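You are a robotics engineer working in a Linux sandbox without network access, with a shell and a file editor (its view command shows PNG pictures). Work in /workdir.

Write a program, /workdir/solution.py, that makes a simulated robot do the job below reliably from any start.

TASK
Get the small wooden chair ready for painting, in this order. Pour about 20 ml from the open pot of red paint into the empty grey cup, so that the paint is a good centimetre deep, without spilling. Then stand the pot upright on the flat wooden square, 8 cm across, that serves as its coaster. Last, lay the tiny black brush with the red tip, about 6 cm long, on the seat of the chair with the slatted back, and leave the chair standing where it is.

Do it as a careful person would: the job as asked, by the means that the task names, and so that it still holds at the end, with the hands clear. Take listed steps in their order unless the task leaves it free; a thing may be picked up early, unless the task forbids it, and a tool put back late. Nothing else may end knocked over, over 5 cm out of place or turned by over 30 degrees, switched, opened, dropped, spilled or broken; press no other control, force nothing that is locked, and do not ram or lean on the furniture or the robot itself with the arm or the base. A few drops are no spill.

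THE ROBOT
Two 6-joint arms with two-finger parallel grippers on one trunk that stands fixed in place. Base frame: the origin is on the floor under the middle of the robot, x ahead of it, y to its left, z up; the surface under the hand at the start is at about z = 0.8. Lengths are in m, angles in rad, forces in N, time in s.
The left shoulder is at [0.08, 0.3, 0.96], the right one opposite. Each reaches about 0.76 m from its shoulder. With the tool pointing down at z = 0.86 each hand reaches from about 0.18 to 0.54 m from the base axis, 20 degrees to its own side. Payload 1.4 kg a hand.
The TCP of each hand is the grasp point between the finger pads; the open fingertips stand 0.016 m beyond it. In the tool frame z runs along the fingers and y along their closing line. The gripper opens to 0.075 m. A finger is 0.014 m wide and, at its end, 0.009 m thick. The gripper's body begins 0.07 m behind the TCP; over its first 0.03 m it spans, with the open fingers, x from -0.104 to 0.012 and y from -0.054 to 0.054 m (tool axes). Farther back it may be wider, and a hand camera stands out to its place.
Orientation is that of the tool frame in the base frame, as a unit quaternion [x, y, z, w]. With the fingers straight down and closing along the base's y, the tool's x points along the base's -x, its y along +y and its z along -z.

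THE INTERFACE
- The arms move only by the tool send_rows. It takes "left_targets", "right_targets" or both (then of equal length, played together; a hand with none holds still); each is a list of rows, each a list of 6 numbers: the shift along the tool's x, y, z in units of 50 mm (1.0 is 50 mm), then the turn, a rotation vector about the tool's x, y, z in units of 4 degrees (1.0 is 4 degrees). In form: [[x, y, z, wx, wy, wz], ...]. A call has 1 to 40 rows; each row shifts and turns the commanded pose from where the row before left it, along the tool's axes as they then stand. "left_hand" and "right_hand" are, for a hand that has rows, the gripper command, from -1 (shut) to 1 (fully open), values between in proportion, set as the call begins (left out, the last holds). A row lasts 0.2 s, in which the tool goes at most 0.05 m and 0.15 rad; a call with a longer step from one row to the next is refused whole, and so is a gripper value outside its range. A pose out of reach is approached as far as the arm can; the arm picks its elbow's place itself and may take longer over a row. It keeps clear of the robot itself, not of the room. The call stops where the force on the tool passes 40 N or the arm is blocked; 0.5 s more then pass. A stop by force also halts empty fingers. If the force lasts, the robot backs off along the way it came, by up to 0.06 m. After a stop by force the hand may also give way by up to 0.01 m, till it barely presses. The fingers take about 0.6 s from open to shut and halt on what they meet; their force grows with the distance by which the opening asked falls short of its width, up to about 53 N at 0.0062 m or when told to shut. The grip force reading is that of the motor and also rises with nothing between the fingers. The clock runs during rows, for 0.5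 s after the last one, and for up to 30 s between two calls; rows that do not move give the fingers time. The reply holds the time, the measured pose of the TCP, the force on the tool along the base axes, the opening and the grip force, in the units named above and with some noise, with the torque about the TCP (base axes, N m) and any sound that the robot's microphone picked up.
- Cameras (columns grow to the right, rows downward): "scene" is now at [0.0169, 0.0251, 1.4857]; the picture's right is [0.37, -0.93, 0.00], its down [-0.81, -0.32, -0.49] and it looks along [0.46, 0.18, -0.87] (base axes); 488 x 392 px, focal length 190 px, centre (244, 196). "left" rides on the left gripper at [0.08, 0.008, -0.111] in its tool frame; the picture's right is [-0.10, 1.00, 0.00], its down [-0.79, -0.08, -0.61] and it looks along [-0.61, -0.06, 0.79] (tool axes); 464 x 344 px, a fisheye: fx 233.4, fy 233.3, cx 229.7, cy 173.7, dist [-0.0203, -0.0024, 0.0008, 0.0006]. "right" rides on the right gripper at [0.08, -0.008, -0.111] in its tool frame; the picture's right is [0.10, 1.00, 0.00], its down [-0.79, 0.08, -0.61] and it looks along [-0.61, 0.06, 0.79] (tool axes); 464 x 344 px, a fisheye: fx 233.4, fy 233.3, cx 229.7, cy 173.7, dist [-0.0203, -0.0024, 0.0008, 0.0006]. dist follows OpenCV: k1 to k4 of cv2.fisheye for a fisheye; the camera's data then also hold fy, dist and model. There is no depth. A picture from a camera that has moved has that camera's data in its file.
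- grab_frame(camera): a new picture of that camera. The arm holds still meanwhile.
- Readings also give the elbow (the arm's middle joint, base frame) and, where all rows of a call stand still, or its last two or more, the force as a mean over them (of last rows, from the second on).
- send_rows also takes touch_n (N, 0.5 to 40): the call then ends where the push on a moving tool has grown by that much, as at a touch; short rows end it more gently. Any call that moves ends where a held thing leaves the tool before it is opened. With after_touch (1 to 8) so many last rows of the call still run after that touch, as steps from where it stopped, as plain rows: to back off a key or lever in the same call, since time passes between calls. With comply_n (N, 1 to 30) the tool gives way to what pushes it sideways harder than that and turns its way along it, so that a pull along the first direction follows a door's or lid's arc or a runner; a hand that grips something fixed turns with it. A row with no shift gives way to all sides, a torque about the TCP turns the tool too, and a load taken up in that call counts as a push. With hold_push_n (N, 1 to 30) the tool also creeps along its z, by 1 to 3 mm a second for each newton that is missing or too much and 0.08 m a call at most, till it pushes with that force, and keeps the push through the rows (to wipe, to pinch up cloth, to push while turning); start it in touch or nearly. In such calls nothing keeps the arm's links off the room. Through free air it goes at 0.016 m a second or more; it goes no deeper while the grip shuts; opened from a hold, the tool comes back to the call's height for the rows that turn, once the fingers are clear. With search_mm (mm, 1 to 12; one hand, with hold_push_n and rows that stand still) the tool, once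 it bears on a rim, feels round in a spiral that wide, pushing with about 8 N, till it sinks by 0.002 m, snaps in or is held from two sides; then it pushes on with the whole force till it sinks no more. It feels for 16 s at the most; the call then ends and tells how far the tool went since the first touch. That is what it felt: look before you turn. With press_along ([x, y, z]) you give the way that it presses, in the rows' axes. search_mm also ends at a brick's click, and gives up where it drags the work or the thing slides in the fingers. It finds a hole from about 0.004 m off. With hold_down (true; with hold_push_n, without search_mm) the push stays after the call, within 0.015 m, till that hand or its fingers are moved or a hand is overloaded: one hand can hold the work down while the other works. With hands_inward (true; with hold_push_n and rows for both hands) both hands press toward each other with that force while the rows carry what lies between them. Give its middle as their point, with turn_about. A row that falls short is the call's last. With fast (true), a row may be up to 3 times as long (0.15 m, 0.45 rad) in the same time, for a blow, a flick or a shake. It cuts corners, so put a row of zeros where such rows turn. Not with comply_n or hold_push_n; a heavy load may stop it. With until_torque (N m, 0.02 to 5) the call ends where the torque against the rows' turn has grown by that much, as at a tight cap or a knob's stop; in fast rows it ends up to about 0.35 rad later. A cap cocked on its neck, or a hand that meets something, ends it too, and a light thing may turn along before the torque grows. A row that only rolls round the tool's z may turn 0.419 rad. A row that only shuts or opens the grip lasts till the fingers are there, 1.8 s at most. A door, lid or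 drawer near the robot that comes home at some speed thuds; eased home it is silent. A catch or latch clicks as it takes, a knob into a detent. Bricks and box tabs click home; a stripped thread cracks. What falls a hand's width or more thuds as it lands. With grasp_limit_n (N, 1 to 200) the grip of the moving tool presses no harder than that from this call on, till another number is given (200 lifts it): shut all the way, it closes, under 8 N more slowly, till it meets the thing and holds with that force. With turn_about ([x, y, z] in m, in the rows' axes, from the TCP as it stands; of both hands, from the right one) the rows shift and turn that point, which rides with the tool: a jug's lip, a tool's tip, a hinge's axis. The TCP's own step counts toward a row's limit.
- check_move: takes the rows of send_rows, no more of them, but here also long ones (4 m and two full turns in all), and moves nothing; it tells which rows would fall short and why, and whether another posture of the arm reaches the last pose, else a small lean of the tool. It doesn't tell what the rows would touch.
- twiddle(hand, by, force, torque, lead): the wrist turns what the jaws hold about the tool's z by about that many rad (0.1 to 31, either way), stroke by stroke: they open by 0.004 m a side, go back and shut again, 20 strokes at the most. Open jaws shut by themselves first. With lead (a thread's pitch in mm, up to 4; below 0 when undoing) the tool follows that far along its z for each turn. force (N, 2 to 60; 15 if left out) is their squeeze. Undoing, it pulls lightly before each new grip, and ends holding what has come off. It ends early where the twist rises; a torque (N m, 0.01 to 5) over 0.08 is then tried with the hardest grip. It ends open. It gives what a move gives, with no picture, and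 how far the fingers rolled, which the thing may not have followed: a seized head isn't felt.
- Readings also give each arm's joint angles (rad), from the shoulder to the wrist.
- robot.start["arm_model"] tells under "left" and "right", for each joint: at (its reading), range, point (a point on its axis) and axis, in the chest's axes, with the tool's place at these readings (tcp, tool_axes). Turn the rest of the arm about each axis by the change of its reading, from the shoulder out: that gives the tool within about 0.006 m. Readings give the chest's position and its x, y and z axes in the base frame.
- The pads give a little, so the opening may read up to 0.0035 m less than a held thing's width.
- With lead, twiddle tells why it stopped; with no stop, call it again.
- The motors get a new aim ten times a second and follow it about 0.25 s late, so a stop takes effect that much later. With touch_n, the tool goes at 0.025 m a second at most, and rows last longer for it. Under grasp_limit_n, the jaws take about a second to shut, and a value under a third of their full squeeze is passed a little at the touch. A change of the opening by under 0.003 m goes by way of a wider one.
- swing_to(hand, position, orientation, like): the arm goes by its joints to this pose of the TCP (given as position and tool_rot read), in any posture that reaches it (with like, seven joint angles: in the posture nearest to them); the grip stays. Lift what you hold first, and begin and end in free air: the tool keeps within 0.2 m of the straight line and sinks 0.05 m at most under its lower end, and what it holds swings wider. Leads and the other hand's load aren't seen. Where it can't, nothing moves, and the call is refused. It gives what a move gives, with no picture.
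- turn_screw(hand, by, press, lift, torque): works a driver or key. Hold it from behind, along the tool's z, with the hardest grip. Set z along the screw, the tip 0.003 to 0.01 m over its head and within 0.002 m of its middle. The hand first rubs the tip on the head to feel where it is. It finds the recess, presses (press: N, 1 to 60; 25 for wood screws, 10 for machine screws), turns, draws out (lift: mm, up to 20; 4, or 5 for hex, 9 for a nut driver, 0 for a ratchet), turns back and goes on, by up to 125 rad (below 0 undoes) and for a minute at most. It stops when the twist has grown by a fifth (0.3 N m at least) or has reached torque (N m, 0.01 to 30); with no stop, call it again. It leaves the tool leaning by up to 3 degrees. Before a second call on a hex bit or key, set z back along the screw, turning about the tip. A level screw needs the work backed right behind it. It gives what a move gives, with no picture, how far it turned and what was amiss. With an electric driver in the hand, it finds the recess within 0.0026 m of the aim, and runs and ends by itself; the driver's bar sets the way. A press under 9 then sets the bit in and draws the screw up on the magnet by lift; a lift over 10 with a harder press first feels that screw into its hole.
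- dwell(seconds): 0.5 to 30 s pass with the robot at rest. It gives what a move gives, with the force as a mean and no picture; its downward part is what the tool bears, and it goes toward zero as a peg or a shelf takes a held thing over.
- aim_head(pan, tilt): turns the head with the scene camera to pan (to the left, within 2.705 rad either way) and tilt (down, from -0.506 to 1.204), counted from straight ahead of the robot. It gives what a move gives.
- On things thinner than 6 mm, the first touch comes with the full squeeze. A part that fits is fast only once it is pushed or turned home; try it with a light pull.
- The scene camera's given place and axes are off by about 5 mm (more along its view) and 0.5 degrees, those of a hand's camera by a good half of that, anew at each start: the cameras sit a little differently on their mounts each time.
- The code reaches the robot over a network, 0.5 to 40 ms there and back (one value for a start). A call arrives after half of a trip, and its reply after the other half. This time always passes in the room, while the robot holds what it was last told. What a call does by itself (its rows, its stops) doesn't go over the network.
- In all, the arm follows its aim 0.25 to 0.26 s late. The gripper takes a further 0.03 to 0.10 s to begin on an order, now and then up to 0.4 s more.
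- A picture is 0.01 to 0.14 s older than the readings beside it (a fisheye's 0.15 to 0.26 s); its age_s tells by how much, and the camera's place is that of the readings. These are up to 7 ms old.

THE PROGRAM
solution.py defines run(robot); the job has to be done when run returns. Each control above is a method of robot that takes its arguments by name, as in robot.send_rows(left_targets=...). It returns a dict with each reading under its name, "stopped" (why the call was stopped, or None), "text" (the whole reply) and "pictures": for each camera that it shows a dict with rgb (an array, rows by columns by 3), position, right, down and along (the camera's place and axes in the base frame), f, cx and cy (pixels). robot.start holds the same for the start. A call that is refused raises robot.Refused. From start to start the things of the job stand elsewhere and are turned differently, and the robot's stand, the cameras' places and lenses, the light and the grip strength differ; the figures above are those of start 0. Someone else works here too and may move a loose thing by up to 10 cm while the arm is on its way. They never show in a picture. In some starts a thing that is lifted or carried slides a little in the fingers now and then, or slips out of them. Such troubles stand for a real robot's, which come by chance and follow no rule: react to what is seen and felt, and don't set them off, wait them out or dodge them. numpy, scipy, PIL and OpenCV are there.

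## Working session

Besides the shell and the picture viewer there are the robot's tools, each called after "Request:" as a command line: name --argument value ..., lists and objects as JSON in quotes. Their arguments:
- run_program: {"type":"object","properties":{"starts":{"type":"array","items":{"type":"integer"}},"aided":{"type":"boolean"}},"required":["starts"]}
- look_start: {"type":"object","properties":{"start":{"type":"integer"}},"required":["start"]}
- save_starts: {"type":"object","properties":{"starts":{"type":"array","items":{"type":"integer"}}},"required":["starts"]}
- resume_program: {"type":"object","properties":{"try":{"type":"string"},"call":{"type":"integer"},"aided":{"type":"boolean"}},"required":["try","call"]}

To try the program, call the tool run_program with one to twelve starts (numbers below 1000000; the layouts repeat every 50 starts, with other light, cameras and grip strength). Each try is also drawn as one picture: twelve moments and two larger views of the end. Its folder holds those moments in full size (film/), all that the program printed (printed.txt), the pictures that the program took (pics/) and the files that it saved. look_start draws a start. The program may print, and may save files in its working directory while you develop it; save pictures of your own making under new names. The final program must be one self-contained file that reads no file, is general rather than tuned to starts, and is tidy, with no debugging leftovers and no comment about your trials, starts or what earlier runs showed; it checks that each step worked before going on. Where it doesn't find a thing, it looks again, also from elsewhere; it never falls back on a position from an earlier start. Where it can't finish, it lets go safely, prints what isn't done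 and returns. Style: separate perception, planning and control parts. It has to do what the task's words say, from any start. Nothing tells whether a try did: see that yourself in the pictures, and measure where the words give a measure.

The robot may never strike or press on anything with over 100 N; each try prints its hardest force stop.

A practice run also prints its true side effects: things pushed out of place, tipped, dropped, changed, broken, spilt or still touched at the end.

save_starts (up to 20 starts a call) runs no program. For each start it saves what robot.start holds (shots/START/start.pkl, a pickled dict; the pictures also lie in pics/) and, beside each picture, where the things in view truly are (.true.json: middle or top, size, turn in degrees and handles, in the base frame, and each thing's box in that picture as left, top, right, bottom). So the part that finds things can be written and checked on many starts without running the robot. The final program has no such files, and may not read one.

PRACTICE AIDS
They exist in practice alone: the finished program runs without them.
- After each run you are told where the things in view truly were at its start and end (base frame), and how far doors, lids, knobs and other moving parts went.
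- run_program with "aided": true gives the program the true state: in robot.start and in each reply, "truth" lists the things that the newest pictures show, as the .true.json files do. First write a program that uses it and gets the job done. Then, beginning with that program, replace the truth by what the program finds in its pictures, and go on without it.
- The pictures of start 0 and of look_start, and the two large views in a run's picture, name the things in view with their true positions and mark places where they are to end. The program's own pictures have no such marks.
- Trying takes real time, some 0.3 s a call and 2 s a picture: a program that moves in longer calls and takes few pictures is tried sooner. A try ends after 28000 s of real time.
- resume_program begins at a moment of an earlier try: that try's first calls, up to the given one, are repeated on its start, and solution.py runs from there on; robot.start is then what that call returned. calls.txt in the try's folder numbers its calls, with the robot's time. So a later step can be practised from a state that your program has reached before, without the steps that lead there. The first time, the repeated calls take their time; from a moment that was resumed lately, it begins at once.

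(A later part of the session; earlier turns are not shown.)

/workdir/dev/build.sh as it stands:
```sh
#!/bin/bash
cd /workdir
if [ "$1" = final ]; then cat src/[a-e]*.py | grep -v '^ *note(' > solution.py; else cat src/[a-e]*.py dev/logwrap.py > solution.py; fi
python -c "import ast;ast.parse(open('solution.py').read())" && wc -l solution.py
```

Request:
run_program --starts '[9,13,15,18,19]' --aided true

```text
start 9: the program ran to its end; ended at 375 s after 154 calls; force stops 0; side effects: none; picture: runs/022_start9/film.png
truly, at the start (base frame, m): pot of red paint middle [0.495, -0.195, 0.823], turned 8.0 degrees; paint mixing cup middle [0.394, 0.037, 0.823], turned 65.0 degrees; seat blank middle [0.636, -0.061, 0.804], turned 171.0 degrees; stubby brush middle [0.577, 0.118, 0.802], turned -135.0 degrees; small wooden chair middle [0.426, 0.195, 0.885], turned -118.0 degrees; rinsing glass middle [0.665, 0.305, 0.846], turned 180.0 degrees; lid of the green paint middle [0.67, 0.195, 0.845], turned 180.0 degrees; pot of green paint middle [0.67, 0.195, 0.823], turned 180.0 degrees; model table middle [0.71, 0.425, 0.85], turned 172.0 degrees; lid of the blue paint middle [0.75, 0.195, 0.845], turned 180.0 degrees; pot of blue paint middle [0.75, 0.195, 0.823], turned 180.0 degrees; lid of the red paint middle [0.7, 0.1, 0.806], turned -180.0 degrees; red art brush middle [0.825, 0.265, 0.805], turned 3.0 degrees; blue art brush middle [0.83, 0.305, 0.805], turned -3.0 degrees; beeswax block middle [0.675, 0.64, 0.811], turned -85.0 degrees; model stool middle [0.88, 0.39, 0.837], turned -168.0 degrees
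truly, at the end (base frame, m): pot of red paint middle [0.639, -0.06, 0.832], turned 45.0 degrees; paint mixing cup middle [0.394, 0.037, 0.823], turned 65.0 degrees; seat blank middle [0.636, -0.061, 0.804], turned 171.0 degrees; stubby brush middle [0.445, 0.188, 0.873], turned -100.0 degrees; small wooden chair middle [0.426, 0.195, 0.885], turned -118.0 degrees
truly, parts that move: teach arm fore link turns from 0 (shut) to 100 (open) degrees: 0 at the start, 0 to 0 on the way, 0 at the end; teach arm upper link turns from 0 (shut) to 60 (open) degrees: -0 at the start, -0 to -0 on the way, -0 at the end; teach arm swivel turns from 0 (shut) to -45 (open) degrees: -0 at the start, -0 to -0 on the way, -0 at the end; teach arm hand turns from 0 (shut) to 110 (open) degrees: 0 at the start, 0 to 0 on the way, 0 at the end

start 13: the program ran to its end; ended at 327 s after 117 calls; force stops 0; side effects: none; picture: runs/022_start13/film.png
truly, at the start (base frame, m): pot of red paint middle [0.453, -0.091, 0.823], turned -33.0 degrees; paint mixing cup middle [0.576, -0.003, 0.823], turned -65.0 degrees; seat blank middle [0.567, -0.215, 0.804], turned 6.0 degrees; stubby brush middle [0.428, 0.171, 0.802], turned 172.0 degrees; small wooden chair middle [0.509, 0.312, 0.885], turned 89.0 degrees; rinsing glass middle [0.715, 0.305, 0.846], turned 180.0 degrees; lid of the green paint middle [0.72, 0.195, 0.845], turned 180.0 degrees; pot of green paint middle [0.72, 0.195, 0.823], turned 180.0 degrees; model table middle [0.76, 0.425, 0.85], turned 172.0 degrees; lid of the red paint middle [0.75, 0.1, 0.806], turned -180.0 degrees; lid of the blue paint middle [0.8, 0.195, 0.845], turned 180.0 degrees; pot of blue paint middle [0.8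, 0.195, 0.823], turned 180.0 degrees
truly, at the end (base frame, m): pot of red paint middle [0.574, -0.217, 0.832], turned -6.0 degrees; paint mixing cup middle [0.576, -0.003, 0.823], turned -65.0 degrees; seat blank middle [0.567, -0.215, 0.804], turned 6.0 degrees; stubby brush middle [0.489, 0.312, 0.873], turned -73.0 degrees; small wooden chair middle [0.51, 0.312, 0.885], turned 89.0 degrees
truly, parts that move: teach arm fore link turns from 0 (shut) to 100 (open) degrees: 0 at the start, 0 to 0 on the way, 0 at the end; teach arm hand turns from 0 (shut) to 110 (open) degrees: 0 at the start, 0 to 0 on the way, 0 at the end; teach arm upper link turns from 0 (shut) to 60 (open) degrees: -0 at the start, -0 to -0 on the way, -0 at the end; teach arm swivel turns from 0 (shut) to -45 (open) degrees: -0 at the start, -0 to -0 on the way, -0 at the end

start 15: the program ran to its end; ended at 372 s after 154 calls; force stops 0; side effects: none; picture: runs/022_start15/film.png
truly, at the start (base frame, m): pot of red paint middle [0.513, -0.057, 0.823], turned -37.0 degrees; paint mixing cup middle [0.48, 0.037, 0.823], turned 89.0 degrees; seat blank middle [0.725, 0.008, 0.804], turned -33.0 degrees; stubby brush middle [0.531, 0.184, 0.802], turned -91.0 degrees; small wooden chair middle [0.538, 0.43, 0.885], turned 137.0 degrees; lid of the green paint middle [0.72, 0.295, 0.845], turned 180.0 degrees; pot of green paint middle [0.72, 0.295, 0.823], turned 180.0 degrees; rinsing glass middle [0.715, 0.405, 0.846], turned 180.0 degrees; lid of the red paint middle [0.75, 0.2, 0.806], turned -180.0 degrees; lid of the blue paint middle [0.8, 0.295, 0.845], turned 180.0 degrees; pot of blue paint middle [0.8, 0.295, 0.823], turned 180.0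 degrees; model table middle [0.76, 0.525, 0.85], turned 172.0 degrees
truly, at the end (base frame, m): pot of red paint middle [0.731, 0.009, 0.832], turned -120.0 degrees; paint mixing cup middle [0.48, 0.037, 0.823], turned 89.0 degrees; seat blank middle [0.728, 0.006, 0.804], turned -33.0 degrees; stubby brush middle [0.524, 0.414, 0.873], turned 109.0 degrees; small wooden chair middle [0.538, 0.43, 0.885], turned 137.0 degrees
truly, parts that move: teach arm fore link turns from 0 (shut) to 100 (open) degrees: 0 at the start, 0 to 0 on the way, 0 at the end; teach arm hand turns from 0 (shut) to 110 (open) degrees: 0 at the start, 0 to 0 on the way, 0 at the end; teach arm upper link turns from 0 (shut) to 60 (open) degrees: -0 at the start, -0 to -0 on the way, -0 at the end; teach arm swivel turns from 0 (shut) to -45 (open) degrees: -0 at the start, -0 to -0 on the way, -0 at the end

start 18: the program ran to its end; ended at 437 s after 191 calls; force stops 0; side effects: none; picture: runs/022_start18/film.png
truly, at the start (base frame, m): pot of red paint middle [0.568, -0.108, 0.823], turned -56.0 degrees; paint mixing cup middle [0.55, 0.128, 0.823], turned -81.0 degrees; seat blank middle [0.638, -0.21, 0.804], turned 0.0 degrees; stubby brush middle [0.412, 0.008, 0.802], turned -38.0 degrees; small wooden chair middle [0.527, 0.285, 0.885], turned 84.0 degrees; rinsing glass middle [0.715, 0.305, 0.846], turned 180.0 degrees; lid of the green paint middle [0.72, 0.195, 0.845], turned 180.0 degrees; pot of green paint middle [0.72, 0.195, 0.823], turned 180.0 degrees; model table middle [0.76, 0.425, 0.85], turned 172.0 degrees; lid of the red paint middle [0.75, 0.1, 0.806], turned -180.0 degrees; lid of the blue paint middle [0.8,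 0.195, 0.845], turned 180.0 degrees; pot of blue paint middle [0.8, 0.195, 0.823], turned 180.0 degrees
truly, at the end (base frame, m): pot of red paint middle [0.642, -0.21, 0.832], turned 52.0 degrees; paint mixing cup middle [0.55, 0.128, 0.823], turned -81.0 degrees; seat blank middle [0.638, -0.21, 0.804], turned 0.0 degrees; stubby brush middle [0.507, 0.28, 0.873], turned 66.0 degrees; small wooden chair middle [0.527, 0.285, 0.885], turned 84.0 degrees
truly, parts that move: teach arm hand turns from 0 (shut) to 110 (open) degrees: 0 at the start, 0 to 0 on the way, 0 at the end; teach arm fore link turns from 0 (shut) to 100 (open) degrees: 0 at the start, 0 to 0 on the way, 0 at the end; teach arm upper link turns from 0 (shut) to 60 (open) degrees: -0 at the start, -0 to -0 on the way, -0 at the end

start 19: the program ran to its end; ended at 357 s after 134 calls; force stops 0; side effects: none; picture: runs/022_start19/film.png
truly, at the start (base frame, m): pot of red paint middle [0.546, -0.081, 0.823], turned 70.0 degrees; paint mixing cup middle [0.477, 0.004, 0.823], turned -25.0 degrees; seat blank middle [0.532, -0.293, 0.804], turned -114.0 degrees; stubby brush middle [0.302, 0.18, 0.802], turned 80.0 degrees; small wooden chair middle [0.401, 0.22, 0.885], turned -127.0 degrees; rinsing glass middle [0.615, 0.305, 0.846], turned 180.0 degrees; lid of the green paint middle [0.62, 0.195, 0.845], turned 180.0 degrees; pot of green paint middle [0.62, 0.195, 0.823], turned 180.0 degrees; model table middle [0.66, 0.425, 0.85], turned 172.0 degrees; lid of the blue paint middle [0.7, 0.195, 0.845], turned 180.0 degrees; pot of blue paint middle [0.7, 0.195, 0.823], turned 180.0 degrees; lid of the red paint middle [0.65, 0.1, 0.806],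 turned -180.0 degrees; red art brush middle [0.775, 0.265, 0.805], turned 3.0 degrees; blue art brush middle [0.78, 0.305, 0.805], turned -3.0 degrees; model stool middle [0.83, 0.39, 0.837], turned -168.0 degrees; beeswax block middle [0.625, 0.64, 0.811], turned -85.0 degrees
truly, at the end (base frame, m): pot of red paint middle [0.531, -0.293, 0.832], turned 83.0 degrees; paint mixing cup middle [0.477, 0.004, 0.823], turned -25.0 degrees; seat blank middle [0.532, -0.293, 0.804], turned -114.0 degrees; stubby brush middle [0.419, 0.207, 0.873], turned -160.0 degrees; small wooden chair middle [0.402, 0.218, 0.885], turned -127.0 degrees
truly, parts that move: teach arm fore link turns from 0 (shut) to 100 (open) degrees: 0 at the start, 0 to 0 on the way, 0 at the end; teach arm hand turns from 0 (shut) to 110 (open) degrees: 0 at the start, 0 to 0 on the way, 0 at the end; teach arm upper link turns from 0 (shut) to 60 (open) degrees: -0 at the start, -0 to -0 on the way, -0 at the end; teach arm swivel turns from 0 (shut) to -45 (open) degrees: -0 at the start, -0 to -0 on the way, -0 at the end
[21] Trying again: the right arm stopped: stopped in row 7 (right hand): the held thing left the tool; the commanded pose is now the measured one.
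```

```bash
cd /workdir && python -m dev.sum 022; cat runs/022_start19/printed.txt | head -20
```

```text
== 022_start9 [10] pot right p5 l0 | [44] depth 52.7 13.4 13.8 | [59] depth 59.4 21.6 25. | [63] pot right p5 l0 stop [0.44,-0.09,0.8] | [79] touch [-1.,0.,-2.5] | [87] pot right p44 l0 | [110] touch [3.6,-0.1,2.3] | [117] on coaster [2.1,-1.6,9.9] | [118] on coaster 5.2 | [119] brush left p20 l0 | [138] sight cup NONE w3.3 | [147] touch [0.2,1.6,0.7] | [154] on seat [12.6,1.3,71.1] | cpu 70
== 022_start13 [10] pot right p10 l0 | [13] sight cup NONE w75.1 | [42] depth 53. 14.2 15.4 | [58] depth 59.1 19.7 20. | [62] pot right p11 l-0 | [72] touch [2.5,-1.5,11.5] | [80] on coaster [-0.9,-2.9,5.7] | [81] on coaster 7.1 | [82] brush left p10 l0 | [110] touch [-0.5,-0.6,1.9] | [117] on seat [13.3,-2.8,69.3] | cpu 61
== 022_start15 [10] pot right p5 l0 | [43] depth 52.6 13.2 13.1 | [58] depth 59.9 20.6 21.4 | [62] pot right p12 l0 stop [0.44,-0.09,0.8] | [76] touch [-0.2,-0.4,0.3] | [84] pot left p56 l0 | [87] sight cup NONE w75.2 | [109] touch [3.8,-1.4,0.4] | [116] on coaster [3.6,5.1,12.2] | [117] on coaster 4.9 | [118] brush left p0 l0 | [121] sight cup NONE w23.9 | [147] touch [-0.4,0.3,3.9] | [154] on seat [12.4,0.3,71.5] | cpu 49
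== 022_start18 [10] pot right p36 l0 stop [0.47,0.06,0.8] | [37] touch [1.8,1.7,-0.7] | [45] pot left p5 l0 | [77] depth 53. 14.9 17.4 | [92] depth 58.5 20. 22. | [96] pot left p5 l0 stop [0.44,0.15,0.8] | [106] touch [-0.3,-0.4,7.8] | [114] pot right p44 l0 | [117] sight cup NONE w75.2 | [117] sight chair NONE w75.2 | [137] touch [3.2,1.2,2.] | [144] on coaster [2.9,-2.9,9.9] | [145] on coaster 5.5 | [146] brush left p10 l0 | [184] touch [0.5,-0.1,-3.1] | [191] on seat [6.7,3.9,68.7] | cpu 76
== 022_start19 [10] pot right p36 l0 stop [0.47,-0.12,0.8] | [21] Trying again: the right arm stopped: stopped in row 7 (right hand): the held thing left the tool; the commanded pose is now the measured one. | [25] pot right p5 l0 | [59] depth 52.3 13.1 13.5 | [74] depth 59.3 19.9 20.5 | [78] pot right p3 l0 | [89] touch [-0.4,0.,6.] | [96] on coaster [-2.5,-2.7,14.8] | [97] on coaster 1.2 | [98] brush left p0 l0 | [127] touch [0.1,-0.2,3.9] | [134] on seat [17.,-3.6,71.3] | cpu 71
[21] Trying again: the right arm stopped: stopped in row 7 (right hand): the held thing left the tool; the commanded pose is now the measured one.
```

View /workdir/runs/022_start19/film.png

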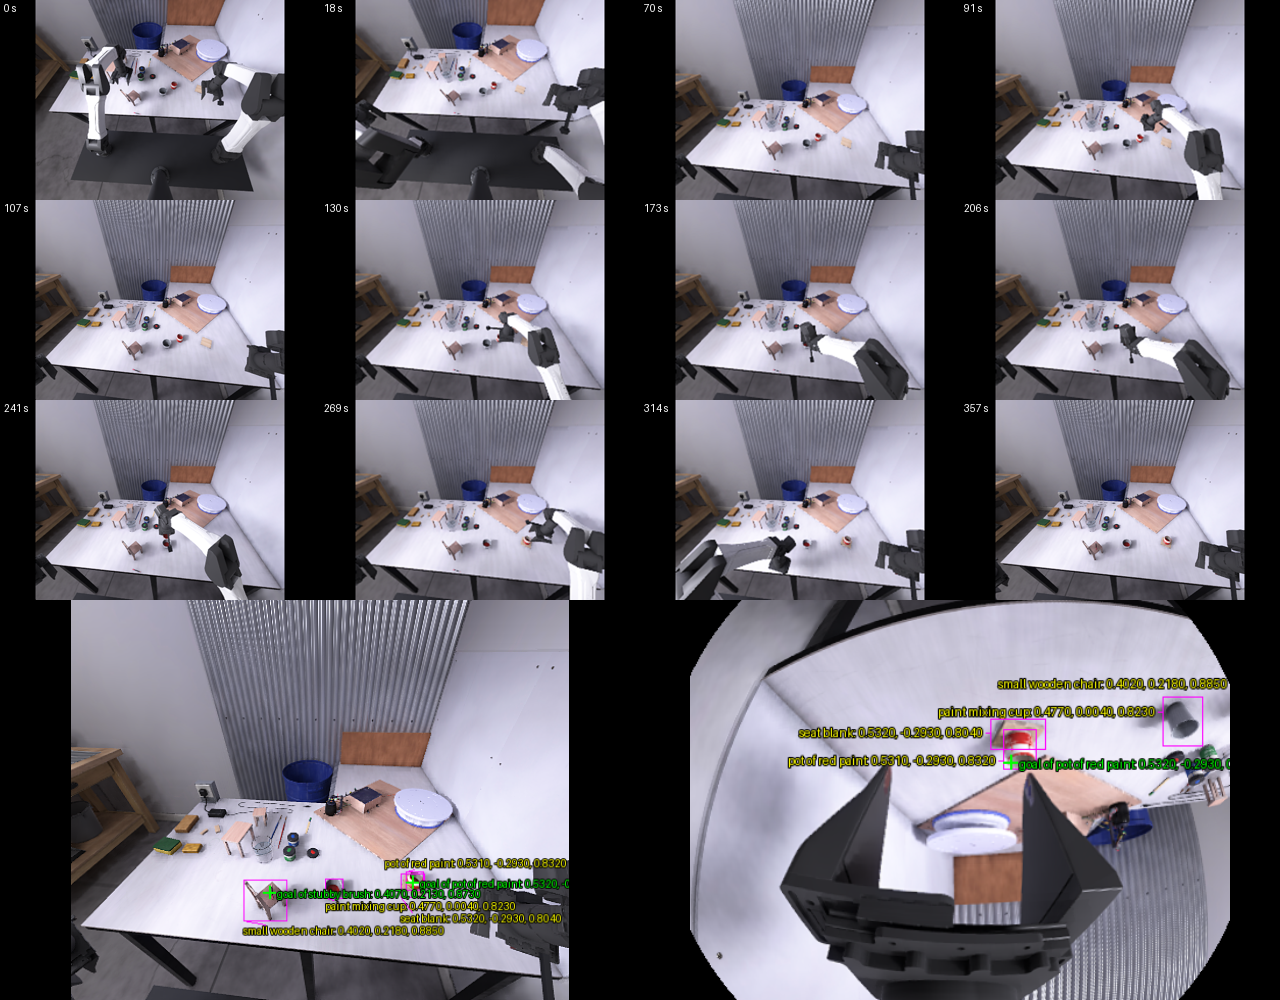

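Request:
run_program --starts '[60,67,64,51,50,52,54,55]' --aided true

```text
start 60: the program ran to its end; ended at 299 s after 119 calls; force stops 0; side effects: none; picture: runs/023_start60/film.png
truly, at the start (base frame, m): pot of red paint middle [0.453, -0.169, 0.823], turned 44.0 degrees; paint mixing cup middle [0.601, 0.014, 0.823], turned 120.0 degrees; seat blank middle [0.575, -0.281, 0.804], turned -126.0 degrees; stubby brush middle [0.482, 0.133, 0.802], turned -117.0 degrees; small wooden chair middle [0.43, 0.326, 0.885], turned -32.0 degrees; rinsing glass middle [0.665, 0.305, 0.846], turned 180.0 degrees; lid of the green paint middle [0.67, 0.195, 0.845], turned 180.0 degrees; pot of green paint middle [0.67, 0.195, 0.823], turned 180.0 degrees; model table middle [0.71, 0.425, 0.85], turned 172.0 degrees; lid of the blue paint middle [0.75, 0.195, 0.845], turned 180.0 degrees; pot of blue paint middle [0.75, 0.195, 0.823], turned 180.0 degrees; lid of the red paint middle [0.7, 0.1, 0.806], turned -180.0 degrees; red art brush middle [0.825, 0.265, 0.805], turned 3.0 degrees; blue art brush middle [0.83, 0.305, 0.805], turned -3.0 degrees; beeswax block middle [0.675, 0.64, 0.811], turned -85.0 degrees; model stool middle [0.88, 0.39, 0.837], turned -168.0 degrees
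truly, at the end (base frame, m): pot of red paint middle [0.576, -0.282, 0.832], turned 44.0 degrees; paint mixing cup middle [0.601, 0.014, 0.823], turned 120.0 degrees; seat blank middle [0.575, -0.281, 0.804], turned -126.0 degrees; stubby brush middle [0.439, 0.341, 0.873], turned 175.0 degrees; small wooden chair middle [0.43, 0.326, 0.885], turned -32.0 degrees
truly, parts that move: teach arm fore link turns from 0 (shut) to 100 (open) degrees: 0 at the start, 0 to 0 on the way, 0 at the end; teach arm upper link turns from 0 (shut) to 60 (open) degrees: -0 at the start, -0 to -0 on the way, -0 at the end; teach arm swivel turns from 0 (shut) to -45 (open) degrees: -0 at the start, -0 to -0 on the way, -0 at the end; teach arm hand turns from 0 (shut) to 110 (open) degrees: 0 at the start, 0 to 0 on the way, 0 at the end

start 67: the program ran to its end; ended at 290 s after 119 calls; force stops 0; side effects: none; picture: runs/023_start67/film.png
truly, at the start (base frame, m): pot of red paint middle [0.54, -0.147, 0.823], turned 134.0 degrees; paint mixing cup middle [0.646, 0.031, 0.823], turned 160.0 degrees; seat blank middle [0.595, -0.301, 0.804], turned -62.0 degrees; stubby brush middle [0.429, 0.052, 0.802], turned -36.0 degrees; small wooden chair middle [0.526, 0.257, 0.885], turned -49.0 degrees; rinsing glass middle [0.715, 0.305, 0.846], turned 180.0 degrees; lid of the green paint middle [0.72, 0.195, 0.845], turned 180.0 degrees; pot of green paint middle [0.72, 0.195, 0.823], turned 180.0 degrees
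truly, at the end (base frame, m): pot of red paint middle [0.6, -0.302, 0.832], turned 112.0 degrees; paint mixing cup middle [0.646, 0.031, 0.823], turned 159.0 degrees; seat blank middle [0.595, -0.301, 0.804], turned -62.0 degrees; stubby brush middle [0.538, 0.283, 0.873], turned -79.0 degrees; small wooden chair middle [0.526, 0.257, 0.885], turned -49.0 degrees
truly, parts that move: teach arm fore link turns from 0 (shut) to 100 (open) degrees: 0 at the start, 0 to 0 on the way, 0 at the end; teach arm upper link turns from 0 (shut) to 60 (open) degrees: -0 at the start, -0 to -0 on the way, -0 at the end; teach arm hand turns from 0 (shut) to 110 (open) degrees: 0 at the start, 0 to 0 on the way, 0 at the end

start 64: the program ran to its end; ended at 560 s after 259 calls; force stops 0; side effects: none; picture: runs/023_start64/film.png
truly, at the start (base frame, m): pot of red paint middle [0.495, -0.119, 0.823], turned 135.0 degrees; paint mixing cup middle [0.639, 0.091, 0.823], turned 57.0 degrees; seat blank middle [0.686, -0.279, 0.804], turned 140.0 degrees; stubby brush middle [0.518, 0.136, 0.802], turned 106.0 degrees; small wooden chair middle [0.629, 0.213, 0.885], turned 10.0 degrees; rinsing glass middle [0.715, 0.355, 0.846], turned 180.0 degrees; lid of the green paint middle [0.72, 0.245, 0.845], turned 180.0 degrees; pot of green paint middle [0.72, 0.245, 0.823], turned 180.0 degrees; lid of the red paint middle [0.75, 0.15, 0.806], turned -180.0 degrees; model table middle [0.76, 0.475, 0.85], turned 172.0 degrees; lid of the blue paint middle [0.8, 0.245, 0.845], turned 180.0 degrees; pot of blue paint middle [0.8, 0.245, 0.823], turned 180.0 degrees
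truly, at the end (base frame, m): pot of red paint middle [0.684, -0.263, 0.832], turned -174.0 degrees; paint mixing cup middle [0.639, 0.091, 0.823], turned 57.0 degrees; seat blank middle [0.681, -0.266, 0.804], turned 138.0 degrees; stubby brush middle [0.61, 0.237, 0.873], turned 159.0 degrees; small wooden chair middle [0.629, 0.213, 0.885], turned 10.0 degrees
truly, parts that move: teach arm fore link turns from 0 (shut) to 100 (open) degrees: 0 at the start, 0 to 0 on the way, 0 at the end; teach arm upper link turns from 0 (shut) to 60 (open) degrees: -0 at the start, -0 to -0 on the way, -0 at the end; teach arm hand turns from 0 (shut) to 110 (open) degrees: 0 at the start, 0 to 0 on the way, 0 at the end; teach arm swivel turns from 0 (shut) to -45 (open) degrees: -0 at the start, -0 to -0 on the way, -0 at the end; turntable plate turns from 0 (shut) to 90 (open) degrees: 0 at the start, 0 to 0 on the way, 0 at the end
[59] Trying again: the left arm cannot reach the cup like this.

start 51: the program ran to its end; ended at 436 s after 196 calls; force stops 0; side effects: none; picture: runs/023_start51/film.png
truly, at the start (base frame, m): pot of red paint middle [0.571, -0.218, 0.823], turned -3.0 degrees; paint mixing cup middle [0.466, 0.088, 0.823], turned -106.0 degrees; seat blank middle [0.636, -0.124, 0.804], turned 45.0 degrees; stubby brush middle [0.61, 0.081, 0.802], turned 15.0 degrees; small wooden chair middle [0.579, 0.17, 0.885], turned 34.0 degrees; rinsing glass middle [0.715, 0.305, 0.846], turned 180.0 degrees; lid of the green paint middle [0.72, 0.195, 0.845], turned 180.0 degrees; pot of green paint middle [0.72, 0.195, 0.823], turned 180.0 degrees; model table middle [0.76, 0.425, 0.85], turned 172.0 degrees; lid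 of the red paint middle [0.75, 0.1, 0.806], turned -180.0 degrees; lid of the blue paint middle [0.8, 0.195, 0.845], turned 180.0 degrees; pot of blue paint middle [0.8, 0.195, 0.823], turned 180.0 degrees
truly, at the end (base frame, m): pot of red paint middle [0.64, -0.122, 0.832], turned 8.0 degrees; paint mixing cup middle [0.466, 0.088, 0.823], turned -106.0 degrees; seat blank middle [0.634, -0.124, 0.804], turned 45.0 degrees; stubby brush middle [0.543, 0.208, 0.873], turned -22.0 degrees; small wooden chair middle [0.558, 0.178, 0.885], turned 9.0 degrees
truly, parts that move: teach arm fore link turns from 0 (shut) to 100 (open) degrees: 0 at the start, 0 to 0 on the way, 0 at the end; teach arm upper link turns from 0 (shut) to 60 (open) degrees: -0 at the start, -0 to -0 on the way, -0 at the end; teach arm swivel turns from 0 (shut) to -45 (open) degrees: -0 at the start, -0 to -0 on the way, -0 at the end; teach arm hand turns from 0 (shut) to 110 (open) degrees: 0 at the start, 0 to 0 on the way, 0 at the end
[152] Trying again: the left arm cannot reach the brush like this.

start 50: the program ran to its end; ended at 436 s after 189 calls; force stops 0; side effects: none; picture: runs/023_start50/film.png
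truly, at the start (base frame, m): pot of red paint middle [0.578, 0.046, 0.823], turned -86.0 degrees; paint mixing cup middle [0.493, 0.056, 0.823], turned 173.0 degrees; seat blank middle [0.521, -0.163, 0.804], turned 19.0 degrees; stubby brush middle [0.364, 0.058, 0.802], turned 25.0 degrees; small wooden chair middle [0.56, 0.399, 0.885], turned 83.0 degrees; rinsing glass middle [0.665, 0.355, 0.846], turned 180.0 degrees; lid of the green paint middle [0.67, 0.245, 0.845], turned 180.0 degrees; pot of green paint middle [0.67, 0.245, 0.823], turned 180.0 degrees; lid of the red paint middle [0.7, 0.15, 0.806], turned -180.0 degrees; model table middle [0.71, 0.475, 0.85], turned 172.0 degrees; lid of the blue paint middle [0.75, 0.245, 0.845], turned 180.0 degrees; pot of blue paint middle [0.75, 0.245, 0.823], turned 180.0 degrees; red art brush middle [0.825, 0.315, 0.805], turned 3.0 degrees
truly, at the end (base frame, m): pot of red paint middle [0.524, -0.161, 0.832], turned 59.0 degrees; paint mixing cup middle [0.493, 0.056, 0.823], turned 173.0 degrees; seat blank middle [0.521, -0.163, 0.804], turned 19.0 degrees; stubby brush middle [0.537, 0.409, 0.873], turned -76.0 degrees; small wooden chair middle [0.56, 0.399, 0.885], turned 83.0 degrees
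truly, parts that move: teach arm fore link turns from 0 (shut) to 100 (open) degrees: 0 at the start, 0 to 0 on the way, 0 at the end; teach arm hand turns from 0 (shut) to 110 (open) degrees: 0 at the start, 0 to 0 on the way, 0 at the end; teach arm upper link turns from 0 (shut) to 60 (open) degrees: -0 at the start, -0 to -0 on the way, -0 at the end

start 52: the program ran to its end; ended at 338 s after 150 calls; force stops 0; side effects: none; picture: runs/023_start52/film.png
truly, at the start (base frame, m): pot of red paint middle [0.403, -0.118, 0.823], turned 170.0 degrees; paint mixing cup middle [0.439, 0.0, 0.823], turned 91.0 degrees; seat blank middle [0.664, -0.064, 0.804], turned -99.0 degrees; stubby brush middle [0.401, 0.135, 0.802], turned -106.0 degrees; small wooden chair middle [0.523, 0.38, 0.885], turned 31.0 degrees; rinsing glass middle [0.665, 0.355, 0.846], turned 180.0 degrees; lid of the green paint middle [0.67, 0.245, 0.845], turned 180.0 degrees; pot of green paint middle [0.67, 0.245, 0.823], turned 180.0 degrees; lid of the red paint middle [0.7, 0.15, 0.806], turned -180.0 degrees; model table middle [0.71, 0.475, 0.85], turned 172.0 degrees; lid of the blue paint middle [0.75, 0.245, 0.845], turned 180.0 degrees; pot of blue paint middle [0.75, 0.245, 0.823], turned 180.0 degrees; red art brush middle [0.825, 0.315, 0.805], turned 3.0 degrees
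truly, at the end (base frame, m): pot of red paint middle [0.667, -0.064, 0.832], turned -144.0 degrees; paint mixing cup middle [0.439, 0.0, 0.823], turned 90.0 degrees; seat blank middle [0.664, -0.064, 0.804], turned -99.0 degrees; stubby brush middle [0.511, 0.398, 0.873], turned -119.0 degrees; small wooden chair middle [0.519, 0.381, 0.885], turned 31.0 degrees
truly, parts that move: teach arm fore link turns from 0 (shut) to 100 (open) degrees: 0 at the start, 0 to 0 on the way, 0 at the end; teach arm hand turns from 0 (shut) to 110 (open) degrees: 0 at the start, 0 to 0 on the way, 0 at the end; teach arm upper link turns from 0 (shut) to 60 (open) degrees: -0 at the start, -0 to -0 on the way, -0 at the end; teach arm swivel turns from 0 (shut) to -45 (open) degrees: -0 at the start, -0 to -0 on the way, -0 at the end

start 54: the program ran to its end; ended at 385 s after 155 calls; force stops 0; side effects: none; picture: runs/023_start54/film.png
truly, at the start (base frame, m): pot of red paint middle [0.533, -0.147, 0.823], turned -164.0 degrees; paint mixing cup middle [0.443, 0.012, 0.823], turned 1.0 degrees; seat blank middle [0.687, -0.023, 0.804], turned -39.0 degrees; stubby brush middle [0.475, 0.167, 0.802], turned -126.0 degrees; small wooden chair middle [0.565, 0.254, 0.885], turned -73.0 degrees; rinsing glass middle [0.665, 0.355, 0.846], turned 180.0 degrees; lid of the green paint middle [0.67, 0.245, 0.845], turned 180.0 degrees; pot of green paint middle [0.67, 0.245, 0.823], turned 180.0 degrees; lid of the red paint middle [0.7, 0.15, 0.806], turned -180.0 degrees; model table middle [0.71, 0.475, 0.85], turned 172.0 degrees; lid of the blue paint middle [0.75, 0.245, 0.845], turned 180.0 degrees; pot of blue paint middle [0.75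, 0.245, 0.823], turned 180.0 degrees
truly, at the end (base frame, m): pot of red paint middle [0.683, -0.021, 0.832], turned -47.0 degrees; paint mixing cup middle [0.443, 0.012, 0.823], turned 1.0 degrees; seat blank middle [0.687, -0.023, 0.804], turned -39.0 degrees; stubby brush middle [0.578, 0.273, 0.873], turned 127.0 degrees; small wooden chair middle [0.565, 0.253, 0.885], turned -72.0 degrees
truly, parts that move: teach arm fore link turns from 0 (shut) to 100 (open) degrees: 0 at the start, 0 to 0 on the way, 0 at the end; teach arm hand turns from 0 (shut) to 110 (open) degrees: 0 at the start, 0 to 0 on the way, 0 at the end; teach arm upper link turns from 0 (shut) to 60 (open) degrees: -0 at the start, -0 to -0 on the way, -0 at the end; teach arm swivel turns from 0 (shut) to -45 (open) degrees: -0 at the start, -0 to -0 on the way, -0 at the end

start 55: the program ran to its end; ended at 363 s after 151 calls; force stops 0; side effects: none; picture: runs/023_start55/film.png
truly, at the start (base frame, m): pot of red paint middle [0.546, -0.139, 0.823], turned -136.0 degrees; paint mixing cup middle [0.454, 0.065, 0.823], turned 1.0 degrees; seat blank middle [0.676, -0.161, 0.804], turned 63.0 degrees; stubby brush middle [0.36, -0.06, 0.802], turned -105.0 degrees; small wooden chair middle [0.406, 0.192, 0.885], turned 107.0 degrees; rinsing glass middle [0.665, 0.255, 0.846], turned 180.0 degrees; lid of the green paint middle [0.67, 0.145, 0.845], turned 180.0 degrees; pot of green paint middle [0.67, 0.145, 0.823], turned 180.0 degrees; model table middle [0.71, 0.375, 0.85], turned 172.0 degrees
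truly, at the end (base frame, m): pot of red paint middle [0.683, -0.154, 0.832], turned -134.0 degrees; paint mixing cup middle [0.454, 0.065, 0.823], turned 1.0 degrees; seat blank middle [0.676, -0.161, 0.804], turned 63.0 degrees; stubby brush middle [0.387, 0.187, 0.873], turned -55.0 degrees; small wooden chair middle [0.406, 0.192, 0.885], turned 107.0 degrees
truly, parts that move: teach arm fore link turns from 0 (shut) to 100 (open) degrees: 0 at the start, 0 to 0 on the way, 0 at the end; teach arm hand turns from 0 (shut) to 110 (open) degrees: 0 at the start, 0 to 0 on the way, 0 at the end; teach arm upper link turns from 0 (shut) to 60 (open) degrees: -0 at the start, -0 to -0 on the way, -0 at the end; teach arm swivel turns from 0 (shut) to -45 (open) degrees: -0 at the start, -0 to -0 on the way, -0 at the end
```

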